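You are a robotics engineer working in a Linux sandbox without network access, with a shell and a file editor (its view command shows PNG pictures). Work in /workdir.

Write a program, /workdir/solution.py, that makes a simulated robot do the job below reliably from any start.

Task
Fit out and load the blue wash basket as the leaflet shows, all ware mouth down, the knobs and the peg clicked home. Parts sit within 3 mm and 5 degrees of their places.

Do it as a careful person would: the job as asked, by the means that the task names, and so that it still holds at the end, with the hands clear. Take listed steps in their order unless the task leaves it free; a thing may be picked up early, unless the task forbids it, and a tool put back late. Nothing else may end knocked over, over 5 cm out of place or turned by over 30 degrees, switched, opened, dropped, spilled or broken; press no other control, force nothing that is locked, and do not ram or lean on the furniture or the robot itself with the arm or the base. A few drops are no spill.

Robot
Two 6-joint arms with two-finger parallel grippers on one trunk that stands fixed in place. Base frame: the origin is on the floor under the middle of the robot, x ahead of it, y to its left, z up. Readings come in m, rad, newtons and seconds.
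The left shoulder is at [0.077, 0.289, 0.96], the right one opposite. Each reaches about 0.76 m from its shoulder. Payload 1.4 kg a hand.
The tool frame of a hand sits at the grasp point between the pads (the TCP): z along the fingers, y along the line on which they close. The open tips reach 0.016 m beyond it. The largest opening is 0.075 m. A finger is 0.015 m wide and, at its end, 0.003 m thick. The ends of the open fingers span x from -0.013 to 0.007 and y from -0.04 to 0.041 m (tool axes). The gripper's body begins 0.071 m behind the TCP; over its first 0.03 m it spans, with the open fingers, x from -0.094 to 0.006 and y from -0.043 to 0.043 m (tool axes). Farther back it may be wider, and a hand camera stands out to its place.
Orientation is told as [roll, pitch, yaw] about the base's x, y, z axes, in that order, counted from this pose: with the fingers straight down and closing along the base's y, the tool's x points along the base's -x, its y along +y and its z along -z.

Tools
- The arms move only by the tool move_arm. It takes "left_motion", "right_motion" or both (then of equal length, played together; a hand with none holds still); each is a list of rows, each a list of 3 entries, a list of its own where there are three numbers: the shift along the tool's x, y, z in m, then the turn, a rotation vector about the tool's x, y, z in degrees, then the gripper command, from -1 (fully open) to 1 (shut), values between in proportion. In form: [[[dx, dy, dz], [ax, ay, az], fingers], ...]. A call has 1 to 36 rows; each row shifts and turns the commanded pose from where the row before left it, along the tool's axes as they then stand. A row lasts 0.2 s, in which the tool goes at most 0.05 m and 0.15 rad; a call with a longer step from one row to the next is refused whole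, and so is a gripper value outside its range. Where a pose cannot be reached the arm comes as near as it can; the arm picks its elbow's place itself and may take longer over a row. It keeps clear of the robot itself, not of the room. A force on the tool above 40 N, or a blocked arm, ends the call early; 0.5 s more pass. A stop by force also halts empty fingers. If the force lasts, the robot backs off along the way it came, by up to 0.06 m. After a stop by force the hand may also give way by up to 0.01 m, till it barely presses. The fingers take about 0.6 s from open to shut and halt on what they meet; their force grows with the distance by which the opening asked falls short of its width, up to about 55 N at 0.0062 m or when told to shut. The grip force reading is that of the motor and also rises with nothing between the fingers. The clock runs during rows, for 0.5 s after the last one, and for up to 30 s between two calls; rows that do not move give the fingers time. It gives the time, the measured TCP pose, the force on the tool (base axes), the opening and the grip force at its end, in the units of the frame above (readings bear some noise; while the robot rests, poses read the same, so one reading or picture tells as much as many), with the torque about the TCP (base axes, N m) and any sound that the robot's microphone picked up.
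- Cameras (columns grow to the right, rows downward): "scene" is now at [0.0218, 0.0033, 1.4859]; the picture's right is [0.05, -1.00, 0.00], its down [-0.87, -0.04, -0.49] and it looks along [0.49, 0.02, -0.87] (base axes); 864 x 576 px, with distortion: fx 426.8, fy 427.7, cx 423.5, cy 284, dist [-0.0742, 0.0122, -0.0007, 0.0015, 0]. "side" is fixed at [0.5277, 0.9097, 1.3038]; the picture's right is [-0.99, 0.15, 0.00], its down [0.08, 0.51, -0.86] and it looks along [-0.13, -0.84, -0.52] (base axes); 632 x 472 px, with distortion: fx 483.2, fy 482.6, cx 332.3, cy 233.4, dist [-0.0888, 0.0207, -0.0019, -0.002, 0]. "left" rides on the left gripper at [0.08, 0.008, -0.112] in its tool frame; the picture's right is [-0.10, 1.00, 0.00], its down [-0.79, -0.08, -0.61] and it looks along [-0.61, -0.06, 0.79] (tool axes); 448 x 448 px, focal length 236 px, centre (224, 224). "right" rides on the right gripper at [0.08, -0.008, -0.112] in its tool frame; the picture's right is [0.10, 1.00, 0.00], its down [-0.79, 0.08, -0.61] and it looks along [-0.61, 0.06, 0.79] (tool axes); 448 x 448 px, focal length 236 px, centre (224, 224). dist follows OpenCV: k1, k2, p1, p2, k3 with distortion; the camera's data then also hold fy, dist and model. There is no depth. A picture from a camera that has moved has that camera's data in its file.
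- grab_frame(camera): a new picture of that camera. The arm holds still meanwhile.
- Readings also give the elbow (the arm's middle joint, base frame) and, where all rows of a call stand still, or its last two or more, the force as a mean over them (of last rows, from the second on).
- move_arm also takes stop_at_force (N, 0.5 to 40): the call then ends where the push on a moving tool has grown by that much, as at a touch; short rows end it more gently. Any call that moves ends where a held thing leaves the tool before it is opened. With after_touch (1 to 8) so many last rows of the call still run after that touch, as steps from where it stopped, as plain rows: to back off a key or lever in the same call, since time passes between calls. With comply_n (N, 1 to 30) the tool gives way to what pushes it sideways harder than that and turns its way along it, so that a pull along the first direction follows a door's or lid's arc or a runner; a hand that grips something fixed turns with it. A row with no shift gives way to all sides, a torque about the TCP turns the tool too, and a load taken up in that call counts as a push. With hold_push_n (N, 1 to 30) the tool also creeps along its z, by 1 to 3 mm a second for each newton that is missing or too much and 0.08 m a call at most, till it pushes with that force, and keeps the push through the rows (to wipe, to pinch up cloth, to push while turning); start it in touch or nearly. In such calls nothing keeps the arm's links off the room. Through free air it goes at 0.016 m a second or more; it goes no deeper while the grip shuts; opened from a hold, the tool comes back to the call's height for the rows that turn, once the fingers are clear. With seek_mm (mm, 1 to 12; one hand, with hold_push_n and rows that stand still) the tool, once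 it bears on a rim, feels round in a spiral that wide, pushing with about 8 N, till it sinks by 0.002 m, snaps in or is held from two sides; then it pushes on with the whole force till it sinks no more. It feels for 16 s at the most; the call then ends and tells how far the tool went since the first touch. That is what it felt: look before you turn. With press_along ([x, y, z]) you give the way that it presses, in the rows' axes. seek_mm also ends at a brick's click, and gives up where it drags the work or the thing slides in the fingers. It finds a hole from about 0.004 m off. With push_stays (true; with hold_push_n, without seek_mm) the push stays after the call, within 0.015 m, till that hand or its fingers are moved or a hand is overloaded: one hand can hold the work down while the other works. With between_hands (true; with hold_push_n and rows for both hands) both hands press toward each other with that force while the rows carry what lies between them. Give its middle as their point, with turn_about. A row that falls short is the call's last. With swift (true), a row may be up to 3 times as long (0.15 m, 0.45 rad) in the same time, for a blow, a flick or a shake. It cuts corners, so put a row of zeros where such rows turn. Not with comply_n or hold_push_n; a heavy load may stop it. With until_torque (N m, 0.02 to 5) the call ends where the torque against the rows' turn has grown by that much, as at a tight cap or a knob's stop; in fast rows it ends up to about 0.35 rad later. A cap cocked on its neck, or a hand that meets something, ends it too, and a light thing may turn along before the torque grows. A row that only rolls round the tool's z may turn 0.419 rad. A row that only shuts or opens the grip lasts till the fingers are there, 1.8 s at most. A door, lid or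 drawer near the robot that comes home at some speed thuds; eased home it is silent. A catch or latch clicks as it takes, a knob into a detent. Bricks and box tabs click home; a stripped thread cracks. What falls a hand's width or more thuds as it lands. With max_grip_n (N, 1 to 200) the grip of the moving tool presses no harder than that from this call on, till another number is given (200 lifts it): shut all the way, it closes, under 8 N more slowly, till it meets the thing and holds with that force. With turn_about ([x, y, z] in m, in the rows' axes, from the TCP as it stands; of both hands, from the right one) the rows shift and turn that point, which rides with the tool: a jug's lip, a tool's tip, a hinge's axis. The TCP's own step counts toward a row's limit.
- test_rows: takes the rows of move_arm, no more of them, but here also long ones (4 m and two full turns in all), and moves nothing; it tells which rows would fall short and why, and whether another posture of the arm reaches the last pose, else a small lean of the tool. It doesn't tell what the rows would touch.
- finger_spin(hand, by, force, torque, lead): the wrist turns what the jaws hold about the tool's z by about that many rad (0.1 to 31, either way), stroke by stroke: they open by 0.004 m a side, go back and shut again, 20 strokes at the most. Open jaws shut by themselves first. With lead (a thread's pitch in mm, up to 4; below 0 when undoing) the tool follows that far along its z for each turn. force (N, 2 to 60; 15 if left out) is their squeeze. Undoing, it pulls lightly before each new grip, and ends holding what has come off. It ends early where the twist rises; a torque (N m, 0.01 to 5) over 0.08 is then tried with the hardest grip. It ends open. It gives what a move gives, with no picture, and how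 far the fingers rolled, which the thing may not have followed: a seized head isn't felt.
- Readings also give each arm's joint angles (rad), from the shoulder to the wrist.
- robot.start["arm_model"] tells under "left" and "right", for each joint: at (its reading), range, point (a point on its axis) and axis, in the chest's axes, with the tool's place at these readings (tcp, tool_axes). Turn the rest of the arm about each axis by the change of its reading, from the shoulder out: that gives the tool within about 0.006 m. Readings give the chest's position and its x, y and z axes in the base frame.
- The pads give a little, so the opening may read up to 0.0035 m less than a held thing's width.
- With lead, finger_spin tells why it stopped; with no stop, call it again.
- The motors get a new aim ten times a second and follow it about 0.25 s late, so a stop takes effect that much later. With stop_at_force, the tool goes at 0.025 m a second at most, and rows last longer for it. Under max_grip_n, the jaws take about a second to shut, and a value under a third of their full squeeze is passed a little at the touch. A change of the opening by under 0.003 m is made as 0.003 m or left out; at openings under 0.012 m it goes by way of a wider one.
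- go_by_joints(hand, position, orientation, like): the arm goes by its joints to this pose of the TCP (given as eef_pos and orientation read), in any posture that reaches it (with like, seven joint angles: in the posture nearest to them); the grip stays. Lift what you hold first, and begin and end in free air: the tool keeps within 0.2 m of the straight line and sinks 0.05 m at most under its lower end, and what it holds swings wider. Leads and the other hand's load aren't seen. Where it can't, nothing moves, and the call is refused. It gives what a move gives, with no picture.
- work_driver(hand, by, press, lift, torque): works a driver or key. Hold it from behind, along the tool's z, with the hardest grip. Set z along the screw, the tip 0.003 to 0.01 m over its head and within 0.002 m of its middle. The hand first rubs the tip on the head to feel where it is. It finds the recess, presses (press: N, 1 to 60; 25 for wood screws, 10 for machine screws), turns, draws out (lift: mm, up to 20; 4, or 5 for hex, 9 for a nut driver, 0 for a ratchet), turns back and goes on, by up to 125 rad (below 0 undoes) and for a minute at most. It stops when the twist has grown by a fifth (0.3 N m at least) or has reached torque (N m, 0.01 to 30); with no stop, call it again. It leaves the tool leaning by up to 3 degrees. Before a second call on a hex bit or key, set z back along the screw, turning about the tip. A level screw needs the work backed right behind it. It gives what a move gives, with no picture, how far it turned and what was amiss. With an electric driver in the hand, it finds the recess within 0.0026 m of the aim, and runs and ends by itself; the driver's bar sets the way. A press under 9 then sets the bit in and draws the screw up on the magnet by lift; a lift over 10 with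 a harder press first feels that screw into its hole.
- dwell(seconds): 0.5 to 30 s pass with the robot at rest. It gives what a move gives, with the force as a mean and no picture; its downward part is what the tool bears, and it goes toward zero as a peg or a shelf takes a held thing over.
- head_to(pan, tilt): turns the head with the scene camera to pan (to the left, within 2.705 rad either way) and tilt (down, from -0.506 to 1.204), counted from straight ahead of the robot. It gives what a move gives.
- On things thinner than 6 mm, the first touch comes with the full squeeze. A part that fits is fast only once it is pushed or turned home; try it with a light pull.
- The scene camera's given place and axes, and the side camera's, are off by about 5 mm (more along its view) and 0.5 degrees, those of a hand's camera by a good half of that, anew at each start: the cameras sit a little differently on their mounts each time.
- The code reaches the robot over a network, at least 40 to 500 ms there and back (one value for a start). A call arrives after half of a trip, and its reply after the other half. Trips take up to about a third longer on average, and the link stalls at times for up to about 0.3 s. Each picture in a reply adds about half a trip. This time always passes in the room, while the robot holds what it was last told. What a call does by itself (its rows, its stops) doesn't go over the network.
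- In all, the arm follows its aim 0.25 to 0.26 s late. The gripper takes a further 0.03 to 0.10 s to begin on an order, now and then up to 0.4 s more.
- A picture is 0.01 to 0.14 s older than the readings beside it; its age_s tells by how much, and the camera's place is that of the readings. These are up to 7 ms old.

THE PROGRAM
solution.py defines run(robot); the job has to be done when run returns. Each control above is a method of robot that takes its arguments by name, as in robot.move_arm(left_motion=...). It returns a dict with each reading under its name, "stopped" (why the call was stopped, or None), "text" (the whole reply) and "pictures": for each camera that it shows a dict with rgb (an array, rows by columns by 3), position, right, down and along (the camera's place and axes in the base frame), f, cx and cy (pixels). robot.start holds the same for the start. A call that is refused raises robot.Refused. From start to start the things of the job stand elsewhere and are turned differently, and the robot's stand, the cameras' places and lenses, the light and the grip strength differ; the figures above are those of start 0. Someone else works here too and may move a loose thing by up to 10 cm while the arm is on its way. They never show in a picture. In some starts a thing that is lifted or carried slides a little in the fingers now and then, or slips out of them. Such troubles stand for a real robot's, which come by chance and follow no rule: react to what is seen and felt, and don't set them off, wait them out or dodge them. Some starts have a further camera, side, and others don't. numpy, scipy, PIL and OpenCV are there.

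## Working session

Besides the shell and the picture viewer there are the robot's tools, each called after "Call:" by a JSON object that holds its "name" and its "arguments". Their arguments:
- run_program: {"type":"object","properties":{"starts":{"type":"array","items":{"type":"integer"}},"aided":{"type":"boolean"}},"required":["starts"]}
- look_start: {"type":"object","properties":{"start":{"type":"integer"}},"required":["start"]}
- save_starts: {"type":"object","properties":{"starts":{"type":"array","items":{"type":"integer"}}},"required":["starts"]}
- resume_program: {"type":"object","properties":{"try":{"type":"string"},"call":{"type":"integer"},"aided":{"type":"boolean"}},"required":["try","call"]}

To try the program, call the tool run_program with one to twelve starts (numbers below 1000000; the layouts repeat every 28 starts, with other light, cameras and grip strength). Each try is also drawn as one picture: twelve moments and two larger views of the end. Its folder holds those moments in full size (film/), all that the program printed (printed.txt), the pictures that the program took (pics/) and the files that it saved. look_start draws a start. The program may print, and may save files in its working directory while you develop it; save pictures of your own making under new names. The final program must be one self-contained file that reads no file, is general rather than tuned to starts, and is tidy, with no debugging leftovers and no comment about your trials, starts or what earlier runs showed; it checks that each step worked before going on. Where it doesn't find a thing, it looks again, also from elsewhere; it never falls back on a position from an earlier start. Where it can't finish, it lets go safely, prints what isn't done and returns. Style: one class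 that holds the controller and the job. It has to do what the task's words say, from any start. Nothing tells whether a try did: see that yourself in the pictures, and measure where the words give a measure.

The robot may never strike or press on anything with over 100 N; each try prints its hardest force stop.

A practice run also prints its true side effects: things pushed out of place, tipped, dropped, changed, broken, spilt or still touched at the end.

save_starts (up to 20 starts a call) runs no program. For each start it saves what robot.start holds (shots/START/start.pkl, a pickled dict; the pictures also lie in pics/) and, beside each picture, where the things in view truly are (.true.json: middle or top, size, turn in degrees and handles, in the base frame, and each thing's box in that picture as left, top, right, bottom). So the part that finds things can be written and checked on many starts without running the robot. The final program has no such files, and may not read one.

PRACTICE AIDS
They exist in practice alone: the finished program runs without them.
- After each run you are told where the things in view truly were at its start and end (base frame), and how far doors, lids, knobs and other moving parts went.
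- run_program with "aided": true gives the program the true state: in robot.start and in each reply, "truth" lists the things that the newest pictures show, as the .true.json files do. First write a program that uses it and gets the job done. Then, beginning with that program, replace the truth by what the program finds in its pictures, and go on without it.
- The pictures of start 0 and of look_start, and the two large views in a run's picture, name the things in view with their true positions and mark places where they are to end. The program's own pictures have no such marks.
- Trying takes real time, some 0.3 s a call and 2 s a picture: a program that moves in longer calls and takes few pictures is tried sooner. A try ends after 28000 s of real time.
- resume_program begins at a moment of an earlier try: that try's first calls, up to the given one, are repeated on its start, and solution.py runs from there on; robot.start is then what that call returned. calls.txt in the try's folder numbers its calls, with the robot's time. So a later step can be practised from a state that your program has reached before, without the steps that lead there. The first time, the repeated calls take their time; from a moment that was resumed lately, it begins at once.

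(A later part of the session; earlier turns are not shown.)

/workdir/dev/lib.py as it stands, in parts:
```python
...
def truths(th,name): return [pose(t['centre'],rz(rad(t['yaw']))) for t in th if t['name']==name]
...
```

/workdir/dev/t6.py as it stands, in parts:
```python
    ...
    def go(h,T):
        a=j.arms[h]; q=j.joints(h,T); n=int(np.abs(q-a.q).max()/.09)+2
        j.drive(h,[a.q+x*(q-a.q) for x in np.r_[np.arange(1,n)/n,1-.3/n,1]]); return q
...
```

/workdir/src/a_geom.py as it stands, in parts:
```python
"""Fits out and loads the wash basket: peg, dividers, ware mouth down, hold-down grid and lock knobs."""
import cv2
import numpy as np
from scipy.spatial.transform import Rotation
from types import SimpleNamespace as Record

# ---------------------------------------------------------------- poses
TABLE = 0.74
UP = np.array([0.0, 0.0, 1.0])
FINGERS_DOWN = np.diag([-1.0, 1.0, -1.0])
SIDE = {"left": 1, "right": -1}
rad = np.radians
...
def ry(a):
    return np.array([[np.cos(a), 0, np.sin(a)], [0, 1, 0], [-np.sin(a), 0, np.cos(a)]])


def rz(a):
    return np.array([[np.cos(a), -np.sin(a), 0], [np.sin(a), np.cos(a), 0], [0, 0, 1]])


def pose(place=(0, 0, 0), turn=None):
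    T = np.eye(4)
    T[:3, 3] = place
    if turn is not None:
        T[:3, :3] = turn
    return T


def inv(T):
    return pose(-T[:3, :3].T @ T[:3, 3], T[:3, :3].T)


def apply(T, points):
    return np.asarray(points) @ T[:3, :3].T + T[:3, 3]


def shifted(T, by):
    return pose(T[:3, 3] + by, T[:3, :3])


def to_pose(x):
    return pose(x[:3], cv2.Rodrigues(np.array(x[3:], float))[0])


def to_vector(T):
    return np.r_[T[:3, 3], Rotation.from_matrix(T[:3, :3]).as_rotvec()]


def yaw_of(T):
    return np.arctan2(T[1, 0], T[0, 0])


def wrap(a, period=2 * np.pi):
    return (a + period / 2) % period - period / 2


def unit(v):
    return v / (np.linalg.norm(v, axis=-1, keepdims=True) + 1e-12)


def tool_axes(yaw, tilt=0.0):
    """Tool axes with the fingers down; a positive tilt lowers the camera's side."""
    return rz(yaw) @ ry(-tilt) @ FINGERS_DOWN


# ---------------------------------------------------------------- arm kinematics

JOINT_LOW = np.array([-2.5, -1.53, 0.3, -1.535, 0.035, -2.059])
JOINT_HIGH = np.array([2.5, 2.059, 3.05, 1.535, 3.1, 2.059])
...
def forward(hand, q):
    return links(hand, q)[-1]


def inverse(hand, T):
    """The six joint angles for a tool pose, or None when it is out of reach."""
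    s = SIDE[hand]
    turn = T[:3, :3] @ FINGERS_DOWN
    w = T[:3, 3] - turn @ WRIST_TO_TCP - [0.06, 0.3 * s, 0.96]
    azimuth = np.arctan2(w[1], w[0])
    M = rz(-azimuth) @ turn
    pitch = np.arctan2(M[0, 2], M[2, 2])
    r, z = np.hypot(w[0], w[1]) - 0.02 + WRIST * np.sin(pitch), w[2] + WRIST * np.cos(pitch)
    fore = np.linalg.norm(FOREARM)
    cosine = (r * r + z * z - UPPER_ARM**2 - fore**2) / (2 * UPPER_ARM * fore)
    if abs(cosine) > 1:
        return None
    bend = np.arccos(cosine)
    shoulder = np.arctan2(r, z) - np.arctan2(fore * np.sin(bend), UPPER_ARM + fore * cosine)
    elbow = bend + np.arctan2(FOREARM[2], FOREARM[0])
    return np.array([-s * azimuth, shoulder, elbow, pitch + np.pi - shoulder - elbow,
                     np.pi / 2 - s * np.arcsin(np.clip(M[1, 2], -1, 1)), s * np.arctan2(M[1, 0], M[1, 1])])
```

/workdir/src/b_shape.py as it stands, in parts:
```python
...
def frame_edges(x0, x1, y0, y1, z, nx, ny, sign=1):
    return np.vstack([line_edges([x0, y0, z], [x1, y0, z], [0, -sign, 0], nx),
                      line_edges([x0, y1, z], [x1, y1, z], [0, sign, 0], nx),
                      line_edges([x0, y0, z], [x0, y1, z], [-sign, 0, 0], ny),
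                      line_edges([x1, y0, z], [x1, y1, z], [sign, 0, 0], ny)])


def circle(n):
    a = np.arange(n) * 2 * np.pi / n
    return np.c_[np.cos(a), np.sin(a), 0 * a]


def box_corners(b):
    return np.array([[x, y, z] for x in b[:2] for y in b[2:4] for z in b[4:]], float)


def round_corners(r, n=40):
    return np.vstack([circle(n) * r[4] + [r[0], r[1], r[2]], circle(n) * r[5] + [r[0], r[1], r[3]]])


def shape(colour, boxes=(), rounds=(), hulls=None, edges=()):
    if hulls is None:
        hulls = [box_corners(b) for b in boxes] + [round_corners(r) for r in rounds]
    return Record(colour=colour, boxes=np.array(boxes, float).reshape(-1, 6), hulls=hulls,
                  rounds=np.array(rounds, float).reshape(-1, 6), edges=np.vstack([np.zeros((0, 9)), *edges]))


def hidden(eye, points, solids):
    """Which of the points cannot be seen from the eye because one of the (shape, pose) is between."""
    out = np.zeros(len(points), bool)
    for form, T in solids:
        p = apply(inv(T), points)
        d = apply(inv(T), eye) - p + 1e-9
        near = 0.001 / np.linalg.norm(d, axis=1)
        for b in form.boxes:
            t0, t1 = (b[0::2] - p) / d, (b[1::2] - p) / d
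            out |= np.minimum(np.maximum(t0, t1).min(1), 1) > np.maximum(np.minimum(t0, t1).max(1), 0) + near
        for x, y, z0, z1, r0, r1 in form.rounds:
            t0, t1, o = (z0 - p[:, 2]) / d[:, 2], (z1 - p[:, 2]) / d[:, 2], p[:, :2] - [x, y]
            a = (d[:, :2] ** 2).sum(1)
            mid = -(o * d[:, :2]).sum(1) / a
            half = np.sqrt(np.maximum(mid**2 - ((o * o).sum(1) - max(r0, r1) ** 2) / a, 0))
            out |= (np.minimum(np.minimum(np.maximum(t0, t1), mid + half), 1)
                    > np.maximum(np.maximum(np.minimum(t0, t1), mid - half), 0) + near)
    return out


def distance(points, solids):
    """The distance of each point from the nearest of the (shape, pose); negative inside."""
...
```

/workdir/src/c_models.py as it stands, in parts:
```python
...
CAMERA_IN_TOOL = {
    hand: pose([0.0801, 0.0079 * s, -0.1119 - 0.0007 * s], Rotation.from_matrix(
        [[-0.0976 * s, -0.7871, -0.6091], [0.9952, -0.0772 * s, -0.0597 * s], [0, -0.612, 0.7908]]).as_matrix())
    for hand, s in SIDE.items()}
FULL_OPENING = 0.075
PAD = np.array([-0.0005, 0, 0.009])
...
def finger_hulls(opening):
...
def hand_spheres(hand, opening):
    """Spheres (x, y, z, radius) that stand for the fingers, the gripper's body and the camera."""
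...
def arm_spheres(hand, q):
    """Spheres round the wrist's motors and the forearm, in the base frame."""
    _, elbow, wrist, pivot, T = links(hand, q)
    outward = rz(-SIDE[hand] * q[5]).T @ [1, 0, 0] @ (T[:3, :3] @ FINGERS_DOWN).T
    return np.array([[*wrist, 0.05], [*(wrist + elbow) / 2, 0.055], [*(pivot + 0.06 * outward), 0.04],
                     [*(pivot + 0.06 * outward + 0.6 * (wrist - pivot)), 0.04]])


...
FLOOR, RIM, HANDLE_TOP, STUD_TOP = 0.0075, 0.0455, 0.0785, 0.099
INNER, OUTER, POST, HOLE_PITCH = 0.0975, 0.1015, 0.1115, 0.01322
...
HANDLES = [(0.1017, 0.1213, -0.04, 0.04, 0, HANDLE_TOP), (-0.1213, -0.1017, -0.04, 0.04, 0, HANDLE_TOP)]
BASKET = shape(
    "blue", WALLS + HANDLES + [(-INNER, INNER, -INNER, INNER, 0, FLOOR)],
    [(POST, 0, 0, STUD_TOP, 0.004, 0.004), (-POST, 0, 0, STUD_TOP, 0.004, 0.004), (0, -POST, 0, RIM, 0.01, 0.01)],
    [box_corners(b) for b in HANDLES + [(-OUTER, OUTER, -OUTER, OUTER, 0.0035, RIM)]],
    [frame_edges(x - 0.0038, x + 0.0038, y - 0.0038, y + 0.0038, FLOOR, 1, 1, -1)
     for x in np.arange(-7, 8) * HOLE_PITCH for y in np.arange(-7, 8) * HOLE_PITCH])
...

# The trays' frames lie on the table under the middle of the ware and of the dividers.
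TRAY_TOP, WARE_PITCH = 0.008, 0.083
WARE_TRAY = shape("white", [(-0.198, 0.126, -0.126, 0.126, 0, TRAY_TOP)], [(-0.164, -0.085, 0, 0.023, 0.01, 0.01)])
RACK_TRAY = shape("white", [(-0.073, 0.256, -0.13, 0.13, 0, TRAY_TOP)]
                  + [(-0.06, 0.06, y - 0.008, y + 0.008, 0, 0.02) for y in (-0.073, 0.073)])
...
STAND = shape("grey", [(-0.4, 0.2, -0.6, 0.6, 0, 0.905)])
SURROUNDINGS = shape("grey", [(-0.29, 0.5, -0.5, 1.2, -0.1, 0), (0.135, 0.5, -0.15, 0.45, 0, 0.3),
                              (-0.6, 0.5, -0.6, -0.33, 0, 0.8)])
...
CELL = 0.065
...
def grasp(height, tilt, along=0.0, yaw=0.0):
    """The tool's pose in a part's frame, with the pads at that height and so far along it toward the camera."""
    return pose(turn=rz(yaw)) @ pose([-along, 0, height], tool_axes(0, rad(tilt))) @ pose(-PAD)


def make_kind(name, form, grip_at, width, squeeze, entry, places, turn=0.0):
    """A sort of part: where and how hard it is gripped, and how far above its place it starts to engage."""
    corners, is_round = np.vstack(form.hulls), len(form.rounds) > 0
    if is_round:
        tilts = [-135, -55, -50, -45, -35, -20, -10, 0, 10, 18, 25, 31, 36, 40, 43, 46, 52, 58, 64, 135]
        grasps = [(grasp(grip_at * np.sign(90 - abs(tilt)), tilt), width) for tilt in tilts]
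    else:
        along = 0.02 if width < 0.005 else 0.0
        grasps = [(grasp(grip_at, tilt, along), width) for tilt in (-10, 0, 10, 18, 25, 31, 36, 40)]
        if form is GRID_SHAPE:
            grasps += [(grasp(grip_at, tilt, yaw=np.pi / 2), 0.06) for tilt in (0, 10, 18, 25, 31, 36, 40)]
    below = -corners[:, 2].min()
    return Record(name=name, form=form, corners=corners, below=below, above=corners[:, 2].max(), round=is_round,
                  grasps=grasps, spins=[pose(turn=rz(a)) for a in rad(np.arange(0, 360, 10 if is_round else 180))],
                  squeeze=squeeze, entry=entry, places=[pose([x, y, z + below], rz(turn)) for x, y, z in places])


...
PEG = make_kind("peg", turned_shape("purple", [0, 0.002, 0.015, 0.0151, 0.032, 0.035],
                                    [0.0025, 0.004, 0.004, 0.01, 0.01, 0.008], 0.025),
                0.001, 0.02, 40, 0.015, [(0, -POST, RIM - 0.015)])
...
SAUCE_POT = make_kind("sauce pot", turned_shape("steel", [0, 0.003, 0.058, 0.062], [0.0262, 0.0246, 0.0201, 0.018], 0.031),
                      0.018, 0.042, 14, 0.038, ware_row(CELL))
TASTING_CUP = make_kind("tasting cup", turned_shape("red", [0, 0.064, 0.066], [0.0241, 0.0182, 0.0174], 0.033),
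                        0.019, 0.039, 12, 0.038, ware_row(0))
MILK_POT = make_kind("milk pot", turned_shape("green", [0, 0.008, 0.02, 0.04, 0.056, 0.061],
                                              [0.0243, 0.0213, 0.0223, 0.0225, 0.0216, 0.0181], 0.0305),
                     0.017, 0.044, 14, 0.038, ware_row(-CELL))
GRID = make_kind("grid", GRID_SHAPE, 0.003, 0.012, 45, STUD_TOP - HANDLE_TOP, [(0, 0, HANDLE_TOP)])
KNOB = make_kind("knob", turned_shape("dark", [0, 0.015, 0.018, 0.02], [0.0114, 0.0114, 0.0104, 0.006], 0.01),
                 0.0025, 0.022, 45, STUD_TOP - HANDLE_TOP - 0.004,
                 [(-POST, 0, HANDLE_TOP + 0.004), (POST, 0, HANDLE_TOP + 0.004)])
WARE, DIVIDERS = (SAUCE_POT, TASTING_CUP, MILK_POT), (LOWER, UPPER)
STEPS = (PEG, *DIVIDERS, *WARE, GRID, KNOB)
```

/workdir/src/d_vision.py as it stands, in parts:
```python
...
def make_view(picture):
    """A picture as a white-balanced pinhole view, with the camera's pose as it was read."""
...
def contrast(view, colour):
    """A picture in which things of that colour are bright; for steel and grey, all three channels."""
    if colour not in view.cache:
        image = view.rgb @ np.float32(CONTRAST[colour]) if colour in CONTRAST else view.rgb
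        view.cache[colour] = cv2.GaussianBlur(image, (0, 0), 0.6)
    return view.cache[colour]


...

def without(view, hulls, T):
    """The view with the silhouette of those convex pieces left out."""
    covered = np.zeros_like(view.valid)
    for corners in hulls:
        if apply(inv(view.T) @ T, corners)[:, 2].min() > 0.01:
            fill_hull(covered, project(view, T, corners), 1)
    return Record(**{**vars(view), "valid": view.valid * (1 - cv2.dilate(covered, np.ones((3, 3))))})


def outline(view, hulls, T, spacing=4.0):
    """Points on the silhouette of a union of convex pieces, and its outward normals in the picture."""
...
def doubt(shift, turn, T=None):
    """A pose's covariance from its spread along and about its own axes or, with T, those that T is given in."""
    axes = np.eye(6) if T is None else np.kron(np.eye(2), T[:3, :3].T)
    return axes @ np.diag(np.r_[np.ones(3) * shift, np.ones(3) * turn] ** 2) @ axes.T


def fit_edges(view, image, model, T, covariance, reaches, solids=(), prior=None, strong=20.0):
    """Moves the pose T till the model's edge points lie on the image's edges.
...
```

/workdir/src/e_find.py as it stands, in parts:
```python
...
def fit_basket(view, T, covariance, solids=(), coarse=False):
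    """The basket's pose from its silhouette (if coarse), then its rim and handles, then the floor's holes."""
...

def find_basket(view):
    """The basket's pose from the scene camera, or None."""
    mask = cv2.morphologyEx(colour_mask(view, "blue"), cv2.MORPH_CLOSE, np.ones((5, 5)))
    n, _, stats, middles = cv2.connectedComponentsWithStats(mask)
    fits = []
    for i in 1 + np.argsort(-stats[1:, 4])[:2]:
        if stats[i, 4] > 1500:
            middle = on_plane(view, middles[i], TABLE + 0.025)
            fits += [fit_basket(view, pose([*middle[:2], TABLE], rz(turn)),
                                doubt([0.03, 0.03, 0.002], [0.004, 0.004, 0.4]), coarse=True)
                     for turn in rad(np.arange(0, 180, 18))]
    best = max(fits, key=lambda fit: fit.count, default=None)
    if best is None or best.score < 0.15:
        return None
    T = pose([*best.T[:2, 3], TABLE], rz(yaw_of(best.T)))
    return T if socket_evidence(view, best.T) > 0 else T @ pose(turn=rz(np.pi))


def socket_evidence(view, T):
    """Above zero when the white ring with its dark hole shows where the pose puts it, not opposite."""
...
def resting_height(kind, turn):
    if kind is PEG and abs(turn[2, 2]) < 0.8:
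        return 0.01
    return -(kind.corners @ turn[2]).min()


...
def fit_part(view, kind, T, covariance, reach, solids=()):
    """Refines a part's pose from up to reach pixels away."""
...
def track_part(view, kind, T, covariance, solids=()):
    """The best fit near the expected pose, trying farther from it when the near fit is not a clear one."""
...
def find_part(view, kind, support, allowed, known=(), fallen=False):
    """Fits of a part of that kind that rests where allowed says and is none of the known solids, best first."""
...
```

```bash
cd /workdir; cat > src/f_control.py <<'E'

# ---------------------------------------------------------------- controller and job

FRICTION = rad([0.15, 0.85, 0.5, 0.4, 0.33, 0.35])
BACKLASH = rad([0.15, 0.04, 0.04, 0.03, 0.04, 0.1])
ARM_SPREAD = np.r_[rad([0.6, 0.6, 1.0, 3.0, 1.8, 2.2]), 0.012, 0.006, 0.004]
LOOK_NOISE = doubt(0.0007, rad(0.15))
HOVER = 0.05
PARKED = {"left": pose([0.24, 0.36, 1.06], tool_axes(0, rad(30))), "right": pose([0.24, -0.3, 1.06], tool_axes(0, rad(30)))}


class BasketLoader:
    """Drives both arms, keeps track of every part, and does the leaflet's steps in their order."""

    def __init__(self, robot):
        self.robot, self.reply = robot, robot.start
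        self.arms = {}
        for hand in SIDE:
            read = self.read_pose(hand)
            self.arms[hand] = Record(
                command=read, q=inverse(hand, read), lag=np.array([-FRICTION, FRICTION]), play=np.zeros(6),
                grip=-1.0, mount=CAMERA_IN_TOOL[hand], mounts=[], local=np.eye(4), looks=0)
        # The filter's state: each arm's joint offsets and shift, then the basket's x, y and turn.
        self.state = np.zeros(21)
        self.covariance = np.diag(np.r_[ARM_SPREAD, ARM_SPREAD, 0.002, 0.002, 0.006] ** 2)
        self.parts, self.trays, self.room, self.mirages = [], [], [(STAND, np.eye(4))], []
        self.numbers, self.clicks = count(), 0

    # ------------------------------------------------------------ where things are

    def read_pose(self, hand):
        turn = Rotation.from_euler("xyz", self.reply[hand + "_orientation"]).as_matrix()
        return pose(self.reply[hand + "_eef_pos"], turn @ FINGERS_DOWN)

    def errors(self, hand, state=None):
        own = (self.state if state is None else state)[0 if hand == "left" else 9:]
        return own[:6], own[6:9]

    def modelled_pose(self, hand, q, state=None):
        offsets, shift = self.errors(hand, state)
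        return shifted(forward(hand, q - self.arms[hand].play + offsets), shift)

    def tool(self, hand):
        arm = self.arms[hand]
        return self.modelled_pose(hand, arm.q) @ arm.local

    def joints(self, hand, T):
        """The joint angles, as they would read, that put the tool truly at T; None when out of reach."""
        offsets, shift = self.errors(hand)
        q = inverse(hand, shifted(T @ inv(self.arms[hand].local), -shift))
        return None if q is None else q - offsets

    def opening(self, hand):
        return self.reply[hand + "_grip_width"]

    def basket(self, state=None):
        x, y, turn = (self.state if state is None else state)[18:]
        return pose([x, y, TABLE], rz(turn))

    def frame(self, name):
        """A part's pose is kept in the frame of what carries it: the table, the basket or a hand."""
        return np.eye(4) if name == "table" else self.basket() if name == "basket" else self.tool(name)

    def pose_of(self, part):
        return self.frame(part.frame) @ part.T

    def set_pose(self, part, T, frame=None):
        inside = np.abs(apply(inv(self.basket()), T[:3, 3])[:2]).max() < POST + 0.006
        part.frame = frame or ("basket" if inside else "table")
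        part.T = inv(self.frame(part.frame)) @ T

    def held(self, hand):
        return next((part for part in self.parts if part.frame == hand), None)

    def things(self, *but):
        return [(part.kind.form, self.pose_of(part)) for part in self.parts if part not in but]

    def obstacles(self, *but):
        return self.room + self.trays + [(BASKET, self.basket())] + self.things(*but)

    def support(self, point):
        """The height of the table, a tray or the basket's floor under the point."""
        probe = np.array([[*point[:2], TABLE + 0.004]])
        return TABLE + TRAY_TOP * (distance(probe, self.trays + [(BASKET, self.basket())])[0] < 0)

    # ------------------------------------------------------------ moving

    def take_joints(self, hand, q):
        arm = self.arms[hand]
        if q is not None:
            arm.play, arm.q = np.clip(arm.play + q - arm.q, -BACKLASH, BACKLASH), q

    def send(self, hand, commands, **options):
        """Plays a list of commanded poses, one or more rows each. Tells whether all were played."""
        arm, rows, last = self.arms[hand], [], self.arms[hand].command
        for T in commands:
            step = to_vector(inv(last) @ T)
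            n = int(max(np.linalg.norm(step[:3]) / 0.048, np.linalg.norm(step[3:]) / 0.145)) + 1
            for i in range(n):
                shift = to_pose(step * i / n)[:3, :3].T @ step[:3] / n
                rows.append([shift.tolist(), np.degrees(step[3:] / n).tolist(), float(arm.grip)])
            last = T
        for i in range(0, len(rows), 36):
            self.reply = self.robot.move_arm(**{hand + "_motion": rows[i:i + 36]}, **options)
            self.clicks += "click" in self.reply["text"].lower()
            for side in SIDE:
                self.take_joints(side, inverse(side, self.read_pose(side)))
            if self.reply["stopped"]:
                arm.command = self.read_pose(hand)
                return False
        arm.command = last
        return True

    def drive(self, hand, path, rest=1, free=True):
        """Follows a path of joint angles, leading each joint by its friction, which it learns in free air."""
        arm = self.arms[hand]
        start, before = arm.q, arm.q - arm.play
        aim = inverse(hand, arm.command)
        aim, way, commands = start.copy() if aim is None else aim, np.zeros(6), []
        for q in path:
            moves = np.abs(q - before) > rad(0.04)
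            way[moves] = np.sign(q - before)[moves]
            before = np.where(moves, q, before)
            aim = np.where(way == 0, aim, q + way * BACKLASH + np.where(way > 0, arm.lag[1], arm.lag[0]))
            commands.append(forward(hand, np.clip(aim, JOINT_LOW, JOINT_HIGH)))
        played = self.send(hand, commands + commands[-1:] * rest)
        if played and free:
            for j in np.flatnonzero(way):
                side, gain = int(way[j] > 0), 0.35 if abs(arm.q[j] - start[j]) < rad(6) else 0.15
                change = gain * np.clip(aim[j] - arm.q[j] - arm.lag[side, j], -FRICTION[j], FRICTION[j])
                arm.lag[side, j] += change
                arm.lag[1 - side, j] += 0.4 * change
        return played

    def glide(self, hand, T, speed=0.012, **options):
        """Moves the tool straight to T, by speed metres a row, easing in at the end."""
        now = self.tool(hand)
        step = to_vector(inv(now) @ T)
        n = int(max(np.linalg.norm(step[:3]) / speed, np.linalg.norm(step[3:]) / (6 * speed)) + 0.8)
        shares = [*np.arange(1, n) / n, 1 - 0.3 / n, 1] if n else [1]
        path = [self.joints(hand, now @ to_pose(step * share)) for share in shares]
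        return not any(q is None for q in path) and self.drive(hand, path, **options)

    def settle(self, hand, T, points, within=0.0007):
        """Glides to T, and again till these points of the tool lie that near to where they belong."""
        for _ in range(4):
            if not self.glide(hand, T):
                return False
            if np.linalg.norm((apply(self.tool(hand), points) - apply(T, points))[:, :2], axis=1).max() < within:
                break
        return True

    def travel(self, hand, T):
        """Goes to T in free air: up as far as the things on the way need, across, and down."""
        other = "left" if hand == "right" else "right"
        if T is not PARKED[hand]:
            self.park(other)
        arm, part = self.arms[hand], self.held(hand)
        arm.local = np.eye(4)
        ends, goal, routes = (self.tool(hand), T), self.joints(hand, T), []
        for level in np.arange(min(end[2, 3] for end in ends), 1.14, 0.02):
            vias = [self.raised(hand, end, level - end[2, 3]) if level > end[2, 3] else end for end in ends]
            vias = [None if via is None else self.joints(hand, via) for via in vias]
            if goal is None or any(q is None for q in vias):
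                continue
            across = [self.modelled_pose(hand, q) for q in [vias[0]] + joint_path(*vias)]
            room = self.clearance(hand, across, self.opening(hand), self.obstacles(*[part] * bool(part)), part).min()
            routes.append((min(room, 0.018), -level, vias))
            if room >= 0.018:
                break
        if not routes:
            return False
        _, _, (up, over) = max(routes, key=lambda route: route[:2])
        return self.drive(hand, joint_path(arm.q, up, 0.07) + joint_path(up, over) + joint_path(over, goal, 0.06))

    def park(self, hand):
        if np.linalg.norm(self.tool(hand)[:3, 3] - PARKED[hand][:3, 3]) > 0.05:
            self.travel(hand, PARKED[hand]) or self.travel(hand, PARKED[hand])

    def set_fingers(self, hand, opening, **options):
        arm = self.arms[hand]
        grip, arm.grip = arm.grip, np.clip(1 - 2 * opening / FULL_OPENING, -1, 1)
        if grip != arm.grip:
            self.send(hand, [arm.command], **options)

E
cat > src/g_plan.py <<'E'
    # ------------------------------------------------------------ planning

    def posture_cost(self, hand, T):
        """How awkward the arm's posture is with the tool at T; infinite when it cannot be had."""
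        q = self.joints(hand, T)
        if q is None:
            return np.inf
        margins = np.minimum(q - JOINT_LOW, JOINT_HIGH - q)
        if margins.min() < 0.06 or q[2] < 0.44:
            return np.inf
        return (3 * max(0, 1 - margins.min() / 0.3) ** 2 + 3 * max(0, (0.9 - q[2]) / 0.4) ** 2
                + 0.25 * q[5] ** 2 + 0.6 * (q[4] - np.pi / 2) ** 2)

    def raised(self, hand, T, height, slant=0.8):
        """T lifted by that height and drawn toward the shoulder as far as the reach needs, or None."""
        inward = unit(np.array([0.06 - T[0, 3], 0.3 * SIDE[hand] - T[1, 3], 0]))
        for pull in np.arange(0, slant * height + 1e-6, 0.003):
            lifted = shifted(T, height * UP + pull * inward)
            if self.posture_cost(hand, lifted) < np.inf:
                return lifted
        return None

    def clearance(self, hand, poses, opening, solids, part=None):
        """For each tool pose, the gap between the solids and the hand, the wrist and the part that it holds."""
        own, (offsets, shift), spheres = hand_spheres(hand, opening), self.errors(hand), []
        if part:
            own = np.vstack([own, np.c_[apply(part.T, part.kind.surface), np.zeros(len(part.kind.surface))]])
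        for T in poses:
            q = self.joints(hand, T)
            arm = np.zeros((4, 4)) if q is None else arm_spheres(hand, q + offsets) + [*shift, 0]
            spheres.append(np.vstack([np.c_[apply(T, own[:, :3]), own[:, 3]], arm]))
        spheres = np.array(spheres)
        return (distance(spheres[..., :3].reshape(-1, 3), solids).reshape(len(poses), -1) - spheres[..., 3]).min(1)

    def holds(self, hand, part, T, grasps, inserting):
        """For each grasp, the cost of the best way to hold the part at T with it, and that way's spin."""
        kind, solids, best = part.kind, self.obstacles(part), []
        for G, width in grasps:
            ways = []
            for spin in kind.spins:
                tool = T @ spin @ G
                lean = np.arccos(-np.clip(tool[2, 2], -1, 1))
                if lean > rad(66) or abs(tool[2, 1]) > abs(T[2, 2]) * np.sqrt(max(0, 1 - T[2, 2] ** 2)) + 0.1:
                    continue
                cost = self.posture_cost(hand, tool) + (lean / rad(27 if inserting else 35)) ** 2 + 3 * tool[2, 1] ** 2
                top = cost < np.inf and self.raised(hand, tool, HOVER, 0.05 if inserting else 0.35)
                if top is not None and top is not False:
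                    ways.append((cost + 0.3 * self.posture_cost(hand, top), spin, tool, top))
            best.append((np.inf, None))
            if ways:
                poses = [X for _, _, tool, top in ways for X in (tool, shifted(tool, (top - tool)[:3, 3] / 2))]
                room = self.clearance(hand, poses, width + (0.012 if inserting else 0.018), solids).reshape(-1, 2).min(1)
                costs = [way[0] for way in ways] + np.where(room > 0.0005, 4 * np.maximum(0, 1 - room / 0.012) ** 2, np.inf)
                best[-1] = (costs.min(), ways[costs.argmin()][1])
        return best

    def stages(self, part):
        """Free places where the part can be set down, to be taken up again in another way."""
        kind, now = part.kind, self.pose_of(part)
        if not kind.round:
            return []
        solids, places = self.obstacles(part), []
        if kind in WARE and now[2, 2] > 0.8:
            cells = [self.basket() @ pose([x, y, FLOOR + kind.below]) for x in (-CELL, 0, CELL) for y in (-CELL, 0, CELL)]
            places = [T for T in cells if distance(T[None, :3, 3], self.things(part))[0] > 0.027]
        lying = kind is PEG or now[2, 2] < -0.8
        turns = [rz(a) @ ry(np.pi / 2) for a in rad(np.arange(0, 360, 45))] if lying else [np.eye(3)]
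        size, spots = np.linalg.norm(kind.corners[:, :None if lying else 2], axis=1).max(), []
        for x in np.arange(-0.205, 0.1, 0.02):
            for y in np.arange(-0.09, 0.5, 0.02):
                middle = apply(self.trays[0][1], [x, y, 0])
                middle[2] = self.support(middle)
                ring = middle + circle(12) * (size + 0.008)
                gaps = distance(np.vstack([ring + 0.011 * UP, ring + 0.03 * UP, ring - 0.004 * UP]), solids).reshape(3, -1)
                if gaps[:2].min() > 0.0105 and gaps[2].max() < 0 and np.linalg.norm((middle - now[:3, 3])[:2]) > 0.02:
                    spots.append(middle)
        spots.sort(key=lambda p: np.hypot(p[0] - 0.36, p[1]))
        for spot in spread_out(spots, 0.07)[:3 if lying else 6]:
            places += [pose(spot + resting_height(kind, turn) * UP, turn) for turn in turns]
        return places

    def plan(self, parts, place):
        """The cheapest next move that brings one of the parts to the place, at once or by way of a stage."""
        def table(part, T, inserting):
            return [way for hand in SIDE for way in self.holds(hand, part, T, kind.grasps, inserting)]

        def leg(begin, end):
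            costs = [a[0] + b[0] for a, b in zip(begin, end)]
            return min(costs), int(np.argmin(costs))

        kind, moves = parts[0].kind, []
        for part in parts:
            begin, end = table(part, self.pose_of(part), part.frame == "basket"), table(part, self.basket() @ place, True)
            moves.append((*leg(begin, end), part, begin, end, None))
        if min(move[0] for move in moves) > 7:
            _, _, part, begin, end, _ = min(moves, key=lambda move: min(way[0] for way in move[3]))
            for T in self.stages(part) if part.stagings < 3 else []:
                middle = table(part, T, True)
                cost, way = leg(begin, middle)
                moves.append((cost + leg(middle, end)[0] + 2, way, part, begin, end, T))
        cost, way, part, begin, _, stage = min(moves, key=lambda move: move[0])
        if cost == np.inf:
            return None
        G, width = kind.grasps[way % len(kind.grasps)]
        target = Record(place=place if stage is None else None)
        self.set_pose(target, self.basket() @ place if stage is None else stage)
        return Record(part=part, hand=list(SIDE)[way // len(kind.grasps)], grip=begin[way][1] @ G, width=width,
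                      target=target, cost=cost)

E
cat > src/h_look.py <<'E'
    # ------------------------------------------------------------ looking

    def look(self, hand):
        """A picture from a hand, placed by the calibrated arm, with the fingers masked out."""
        arm = self.arms[hand]
        view = make_view(self.robot.grab_frame(camera=hand)["pictures"][hand])
        self.take_joints(hand, inverse(hand, view.T @ inv(CAMERA_IN_TOOL[hand])))
        view.valid[300:] = 0
        view.T, fingers = arm.mount, finger_hulls(self.opening(hand))
        if len(arm.mounts) < 7 and self.opening(hand) > 0.07:
            fit = fit_edges(view, -40 * np.log(8 - contrast(view, "dark")), lambda T: outline(view, fingers, T, 3),
                            np.eye(4), doubt(0.006, 1e-5), [24, 16, 10, 5, 3, 2], strong=8)
            if fit.score > 0.5:
                arm.mounts.append(arm.mount[:3, 3] - fit.T[:3, 3])
                view.T = arm.mount = pose(np.median(arm.mounts, axis=0), arm.mount[:3, :3])
        view = without(view, fingers, np.eye(4), 2)
        view.T, view.hand = self.tool(hand) @ arm.mount, hand
        return view

    def look_at(self, hand, point, away, yaw=0.0, tilt=0.0, part=None):
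        """Brings a hand's camera to a clear view of the point, as near to the wished one as it can, and looks."""
        azimuth, choices = np.arctan2(point[1] - 0.3 * SIDE[hand], point[0] - 0.06), []
        solids = self.obstacles()
        for more_yaw, more_tilt, farther in product((0, 20, -20, 45, -45, 80, -80), (0, -15, 12, 25, 35), (1, 1.2, 1.5, 2)):
            turn = tool_axes(azimuth + rad(yaw + more_yaw), rad(tilt + more_tilt))
            eye = point - turn @ [-0.39, 0, 0.92] * away * farther
            T = pose(eye - turn @ self.arms[hand].mount[:3, 3], turn)
            cost = 0.4 * self.posture_cost(hand, T) + abs(more_yaw) / 30 + abs(more_tilt) / 15 + 4 * (farther - 1)
            if part and cost < np.inf:
                cost += 8 * hidden(eye, apply(self.pose_of(part), part.kind.surface) + 0.003 * UP,
                                   self.obstacles(part)[2:]).mean()
            choices.append((cost, T))
        for cost, T in sorted(choices, key=lambda choice: choice[0]):
            margin = 0.02 if self.arms[hand].looks > 1 else 0.04
            if cost < np.inf and self.clearance(hand, [T], self.opening(hand), solids)[0] > margin:
                self.travel(hand, T)
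                break
        return self.look(hand)

    def sight_basket(self, view):
        """Fits the basket in a hand's view and updates the arm's calibration and the basket's place by it."""
        hand, B, solids = view.hand, self.basket(), self.things()
        arm = self.arms[hand]
        fit = fit_basket(view, B, doubt(0.004, 0.012), solids)
        if arm.looks < 2 or fit.score < 0.45 or fit.rim < 0.35:
            other = fit_basket(view, B, doubt(0.02, 0.08), solids, coarse=True)
            fit = other if other.score + other.rim > fit.score + fit.rim + 0.05 else fit
        if fit.score < 0.25 or fit.rim < 0.2 or fit.count < 30:
            return False
        if arm.looks > 3:
            jump = to_vector(inv(B) @ fit.T)[[0, 1, 5]]
            self.covariance[18:, 18:] += np.diag(np.square([0.0002, 0.0002, 0.001]) + 0.3 * jump[[1, 0, 2]] ** 2 + 0.3 * jump**2)
        seen = inv(self.tool(hand)) @ fit.T

        def misfit(state):
            return to_vector(inv(self.modelled_pose(hand, arm.q, state)) @ self.basket(state) @ inv(seen))

        lever = np.kron(np.eye(2), seen[:3, :3])
        lever[:3, 3:] = np.cross(seen[:3, 3], seen[:3, :3].T).T
        noise = lever @ np.linalg.inv(fit.information + np.eye(6)) @ lever.T + LOOK_NOISE
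        state = self.state
        for _ in range(3):
            error = misfit(state)
            H = np.array([misfit(state + 1e-5 * e) - error for e in np.eye(21)]).T / 1e-5
            gain = self.covariance @ H.T @ np.linalg.inv(H @ self.covariance @ H.T + noise)
            state = self.state - gain @ (error + H @ (self.state - state))
        self.state, self.covariance = state, self.covariance - gain @ H @ self.covariance
        arm.local = to_pose(LOOK_NOISE @ np.linalg.solve(noise, misfit(state)))
        arm.looks += 1
        view.T = self.tool(hand) @ arm.mount
        return True

    def sight_part(self, view, part, more_doubt):
        """Fits a part near where it is thought to be, and updates its pose by that."""
        solids = [(BASKET, self.basket())] + self.trays + self.things(part)
        fit = track_part(view, part.kind, self.pose_of(part), part.covariance + more_doubt, solids)
        if fit.score < 0.35:
            return False
        part.covariance = fit.covariance
        self.set_pose(part, fit.T, part.frame)
        return True

    def scene_views(self):
        """Views of the table from the head, with both hands out of the way."""
        for hand in SIDE:
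            self.park(hand)
        for pan, tilt in ((0.1, 1.0), (-0.3, 0.95), (0.45, 0.95)):
            self.robot.head_to(pan=pan, tilt=tilt)
            yield make_view(self.robot.grab_frame(camera="scene")["pictures"]["scene"])

    def hand_views(self):
        """Views of the table from the hands, for what the head cannot see."""
        for hand, x, y in (("right", -0.15, 0), ("right", 0.03, -0.05), ("right", -0.08, 0.22), ("left", -0.08, 0.28),
                           ("left", -0.1, 0.55), ("left", 0.05, 0.55)):
            yield self.look_at(hand, apply(self.trays[0][1], [x, y, 0]), 0.3)

    def on_table(self, points):
        if not self.trays:
            return (np.abs(points[..., 0] - self.basket()[0, 3]) < 0.27) & (np.abs(points[..., 1] - 0.08) < 0.6)
        x, y = (points - self.trays[0][1][:3, 3])[..., :2].T
        return (x > -0.265) & (x < np.where(y > 0.45, 0.2, 0.125)) & (y > -0.27) & (y < 0.85)

    def collect(self, view, kind, allowed, fallen=False):
        """Adds the parts of that kind that are missed and show in the view. Tells whether all are known now."""
        def unseen(points):
            return allowed(points) & (distance(points, [(KNOB.form, T) for T in self.mirages]) > 0.01)

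        while len(self.of_kind(kind)) < len(kind.places):
            fits = find_part(view, kind, self.support, unseen, [(BASKET, self.basket())] + self.things(), fallen)
            if not fits or fits[0].rank < (0.33 if kind is KNOB else 0.15):
                return False
            part = Record(number=next(self.numbers), kind=kind, covariance=doubt([0.005, 0.005, 0.002], 0.02, fits[0].T),
                          place=None, examined=not fallen and kind is not KNOB, stagings=0)
            self.set_pose(part, fits[0].T)
            self.parts.append(part)
        return True

    def of_kind(self, kind):
        return [part for part in self.parts if part.kind is kind]

    def survey(self):
        """Finds the basket, the parts and the trays that these stand on."""
        def by_the_ware(points):
            return np.linalg.norm(points[:, :2] - np.mean([T[:2, 3] for T in ware], axis=0), axis=1) < 0.145

        B = None
        for view in self.scene_views():
            B = find_basket(view) if B is None else B
            if B is None:
                continue
            self.state[18:] = [*B[:2, 3], yaw_of(B)]
            found = [self.collect(view, kind, self.on_table) for kind in (TASTING_CUP, MILK_POT, *DIVIDERS, GRID)]
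            ware = [self.pose_of(part) for part in self.parts if part.kind in WARE]
            if len(ware) >= 4:
                found.append(self.collect(view, SAUCE_POT, by_the_ware))
                self.place_trays()
                found += [self.collect(view, KNOB, self.on_table), self.collect(view, PEG, self.on_table, True)]
                if all(found):
                    break
        return len(self.trays) == 2

    def place_trays(self):
        """The ware stands in three rows of three on its tray, and the dividers side by side in their rack."""
        ware = np.array([self.pose_of(part)[:3, 3] for part in self.parts if part.kind in WARE])
        steps = (ware[:, None] - ware).reshape(-1, 3)
        steps = steps[np.abs(np.linalg.norm(steps, axis=1) - WARE_PITCH) < 0.012]
        turn = rz(np.median(wrap(np.arctan2(steps[:, 1], steps[:, 0]), np.pi / 2)) if len(steps) else 0)
        middle = turn @ np.median(ware @ turn, axis=0)
        self.trays = [(WARE_TRAY, pose([*middle[:2], TABLE], turn))]
        self.room = [(STAND, np.eye(4)), (SURROUNDINGS, pose([*middle[:2], TABLE]))]
        plates = [self.pose_of(part) for part in self.parts if part.kind in DIVIDERS]
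        if plates:
            turn = rz(np.median([wrap(yaw_of(T) + np.pi / 2, np.pi) for T in plates]))
            self.trays.append((RACK_TRAY, pose([*np.mean([T[:2, 3] for T in plates], axis=0), TABLE], turn)))

    def search(self, kind):
        """Looks for the missed parts of that kind, from the head and then from the hands."""
        return any(self.collect(view, kind, self.on_table, fallen=True)
                   for view in chain(self.scene_views(), self.hand_views()))

    def find_basket_again(self, hand):
        """Looks for the basket after it was not where it was thought to be."""
        for view in self.scene_views():
            B = find_basket(view, self.basket())
            if B is not None:
                self.move_basket_estimate(B)
                if self.sight_basket(self.look_at(hand, B[:3, 3], 0.27)):
                    return True
        return False

    def move_basket_estimate(self, B):
        self.state[18:] = [*B[:2, 3], yaw_of(B)]
        self.covariance[18:, 18:] += np.diag(np.square([0.01, 0.01, 0.05]))

    def calibrate(self, hand):
        """Learns how an arm's readings are off, from views of the basket in different postures."""
        self.set_fingers(hand, FULL_OPENING)
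        for yaw, tilt in ((0, 15), (60, 0), (-60, 10), (0, -5), (0, 32), (30, 10), (-30, 20)):
            view = self.look_at(hand, self.basket()[:3, 3] + 0.02 * UP, 0.27, yaw, tilt)
            if not self.sight_basket(view):
                self.find_basket_again(hand)
            if self.arms[hand].looks >= 5:
                return True
        return self.arms[hand].looks >= 3

    def examine(self, part):
        """Looks at a part from two sides to settle where and how it lies. Forgets it if it is not there."""
        kind, point = part.kind, self.pose_of(part)[:3, 3]
        hand = "left" if point[1] > 0.03 else "right"
        self.set_fingers(hand, FULL_OPENING)
        away = 0.14 + 2 * np.abs(kind.corners).max() ** 1.2
        views = [self.look_at(hand, point, away, yaw, 0, part) for yaw in (-40, 40)]
        solids, best = [(BASKET, self.basket())] + self.trays + self.things(part), (0.9, None)
        for first, second in (views, views[::-1]):
            for fit in find_part(first, kind, self.support, lambda points: np.linalg.norm(points - point, axis=1) < 0.06,
                                 solids, fallen=True):
                other = fit_part(second, kind, fit.T, fit.covariance + 3 * LOOK_NOISE, 11, solids)
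                fit = fit_part(first, kind, other.T, other.covariance + 3 * LOOK_NOISE, 5, solids)
                score = fit.score + other.score + 0.04 * (other.T[2, 2] > 0.85)
                best = (score, other) if score > best[0] else best
        if best[1] is None:
            self.parts.remove(part)
            self.mirages += [pose(point)] * (not part.examined)
            return False
        part.covariance, part.examined = best[1].covariance, True
        self.set_pose(part, best[1].T)
        return True

E
cat > src/i_job.py <<'E'
    # ------------------------------------------------------------ bringing the basket within reach

    def basket_room(self, poses):
        """For each pose of the basket, its gap from the trays and, less room for fingers, from the loose parts."""
        points = np.vstack([apply(B, BASKET_FOOT) for B in poses])
        loose = [(part.kind.form, part.T) for part in self.parts if part.frame == "table"]
        gaps = np.minimum(distance(points, self.trays), distance(points + 0.008 * UP, loose) - 0.012)
        return gaps.reshape(len(poses), -1).min(1)

    def basket_spot(self, turns, wish):
        """The place nearest to the wished one where the basket has room in each of those turns."""
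        tray = self.trays[0][1][:3, 3]
        spots = [np.array([x, y, TABLE]) for x in np.arange(max(tray[0] - 0.127, 0.4), tray[0] - 0.01, 0.01)
                 for y in np.arange(tray[1] + 0.24, tray[1] + 0.37, 0.005)]
        room = np.min([self.basket_room([pose(spot, rz(turn)) for spot in spots]) for turn in turns], axis=0)
        return spots[np.argmin(np.linalg.norm((spots - wish)[:, :2], axis=1) - 12 * np.minimum(room, 0.009))]

    def basket_route(self, goal):
        """Poses that lead the basket to the goal, by way of a place with room to turn if it needs one."""
        B = self.basket()
        route = level_path(B, goal)
        if self.basket_room(route).min() < min(0.004, self.basket_room([B, goal]).min() - 0.001):
            spot = self.basket_spot([yaw_of(T) for T in route[::2]], (B + goal)[:3, 3] / 2)
            stops = [B, pose(spot, B[:3, :3]), pose(spot, goal[:3, :3]), goal]
            route = [T for a, b in zip(stops, stops[1:]) for T in level_path(a, b)]
        return route

    def drag_basket(self, hand, route):
        """Takes the basket by the wall that leads farthest along the route, and slides it that far."""
        B, choices = self.basket(), []
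        others = self.room + self.trays + self.things(*[part for part in self.parts if part.frame == "basket"])
        for side, along, way, tilt in product(range(4), (-0.066, 0.066), (0, np.pi), (0, 15, 30)):
            G = pose(turn=rz(side * np.pi / 2)) @ pose([along, INNER + 0.002, 0], rz(way)) @ grasp(RIM - 0.013, tilt, 0.007)
            if self.raised(hand, B @ G, HOVER, 0) is None or self.posture_cost(hand, B @ G) > 3:
                continue
            costs = np.array([self.posture_cost(hand, T @ G) for T in route])
            costs[self.clearance(hand, [T @ G for T in route], 0.02, others) < 0.01] = np.inf
            n = np.argmax(np.r_[costs, np.inf] > 3)
            if n and self.clearance(hand, [B @ G], 0.02, self.obstacles())[0] > 0.003:
                choices.append((n - 0.3 * costs[:n].mean() - tilt / 40, n, G))
        if not choices:
            return False
        _, n, G = max(choices, key=lambda choice: choice[0])
        self.set_fingers(hand, 0.022)
        if not self.travel(hand, shifted(B @ G, HOVER * UP)) or not self.sight_basket(self.look(hand)):
            return self.find_basket_again(hand)
        if np.linalg.norm((self.basket() - B)[:3, 3]) > 0.01:
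            return True
        self.glide(hand, shifted(self.basket() @ G, 0.025 * UP))
        if self.glide(hand, self.basket() @ G):
            self.set_fingers(hand, 0, max_grip_n=45)
            self.drive(hand, [self.joints(hand, shifted(T @ G, 0.001 * UP)) for T in route[:n]], free=False)
            self.move_basket_estimate(self.tool(hand) @ inv(G))
            self.relax(hand)
            self.set_fingers(hand, 0.022)
        self.back_off(hand)
        return (self.sight_basket(self.look_at(hand, self.basket()[:3, 3] + 0.02 * UP, 0.25))
                or self.find_basket_again(hand))

    def arrange_basket(self):
        """Slides the basket to where both hands reach all of it, its socket toward the robot."""
        goal = pose(self.basket_spot([-np.pi / 2], np.array([0.25, 0, TABLE])), rz(-np.pi / 2))
        for _ in range(7):
            off = to_vector(inv(goal) @ self.basket())
            if np.linalg.norm(off[:2]) < 0.012 and abs(off[5]) < rad(6):
                return True
            if not self.drag_basket("left", self.basket_route(goal)):
                break
        return False

    # ------------------------------------------------------------ picking and placing

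    def relax(self, hand):
        """Takes the push off whatever the hand bears on."""
        arm = self.arms[hand]
        self.send(hand, [forward(hand, arm.q + arm.lag.mean(0))] * 2)

    def back_off(self, hand, height=HOVER):
        top = self.raised(hand, self.tool(hand), height)
        return self.glide(hand, shifted(self.tool(hand), height * UP) if top is None else top, free=False)

    def pick(self, move):
        """Takes the part up. Tells whether the hand holds it."""
        hand, part, planned = move.hand, move.part, self.pose_of(move.part)
        self.set_fingers(hand, min(FULL_OPENING, move.width + 0.02))
        for attempt in range(3):
            before = self.pose_of(part)
            top = self.raised(hand, before @ move.grip, HOVER)
            if top is None or not (self.glide if attempt else self.travel)(hand, top):
                return False
            view = self.look(hand)
            if part.frame == "basket" and not self.sight_basket(view):
                return self.find_basket_again(hand) and False
            if not self.sight_part(view, part, doubt(0.002, 0.01)):
                return self.examine(part) and False
            if np.linalg.norm((self.pose_of(part) - before)[:3, 3]) < 0.005:
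                break
        goal = self.pose_of(part) @ move.grip
        if np.linalg.norm((self.pose_of(part) - planned)[:3, 3]) > 0.02:
            return False
        if not (self.settle(hand, shifted(goal, 0.022 * UP), PAD[None], 0.0012) and self.glide(hand, goal, 0.008)):
            return self.back_off(hand) and False
        self.set_fingers(hand, 0, max_grip_n=part.kind.squeeze)
        if not -0.008 < self.opening(hand) - move.width < 0.005:
            self.set_fingers(hand, min(FULL_OPENING, move.width + 0.02))
            self.back_off(hand)
            return self.examine(part) and False
        self.set_pose(part, self.pose_of(part), hand)
        part.T[1, 3], part.place, part.width = 0, None, self.opening(hand)
        part.covariance = part.covariance + doubt([0.0015, 0.0007, 0.0015], [0.015, 0.03, 0.015], part.T)
        self.back_off(hand)
        return self.check_hold(hand, self.look(hand))

    def check_hold(self, hand, view):
        """Measures how the part sits in the fingers now. If it is gone, it is forgotten and the hand opens."""
        part = self.held(hand)
        gripped = self.opening(hand) > part.width - 0.004
        seen = gripped and self.sight_part(view, part, doubt([0.0006, 0.0002, 0.0006], [0.003, 0.015, 0.003], part.T))
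        if seen or gripped and part.width > 0.005:
            return True
        self.parts.remove(part)
        self.set_fingers(hand, 0.03)
        return False

    def observe(self, hand):
        """One look for both the part in the hand and the basket."""
        view = self.look(hand)
        return self.check_hold(hand, view) and (self.sight_basket(view) or True)

    def put(self, move):
        """Carries the held part to its target, seats it there and lets go."""
        hand, part, target, kind = move.hand, move.part, move.target, move.part.kind
        entry = kind.entry if target.frame == "basket" else 0.008
        cost, spin = self.holds(hand, part, self.pose_of(target), [(inv(part.T), move.width)], True)[0]
        if cost == np.inf:
            return False

        def goal(height, aside=(0, 0)):
            return shifted(self.pose_of(target) @ spin @ inv(part.T), [*aside, height])

        def height():
            return (apply(self.pose_of(part), kind.feet) - apply(self.pose_of(target) @ spin, kind.feet))[:, 2].max()

        def settle(height, aside=(0, 0)):
            return self.settle(hand, goal(height, aside), apply(part.T, kind.feet))

        if not self.travel(hand, goal(entry + 0.016)) or not self.observe(hand):
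            return False
        for attempt, aside in enumerate(POKES):
            if attempt < 3 or attempt % 3 == 0:
                if not (settle(entry + 0.007) and self.observe(hand)):
                    return False
            if not (settle(entry + 0.004, aside) and self.glide(hand, goal(entry - 0.009, aside), 0.004, free=False)):
                return False
            if not kind.round and not self.observe(hand):
                return False
            if height() < entry - 0.0045:
                break
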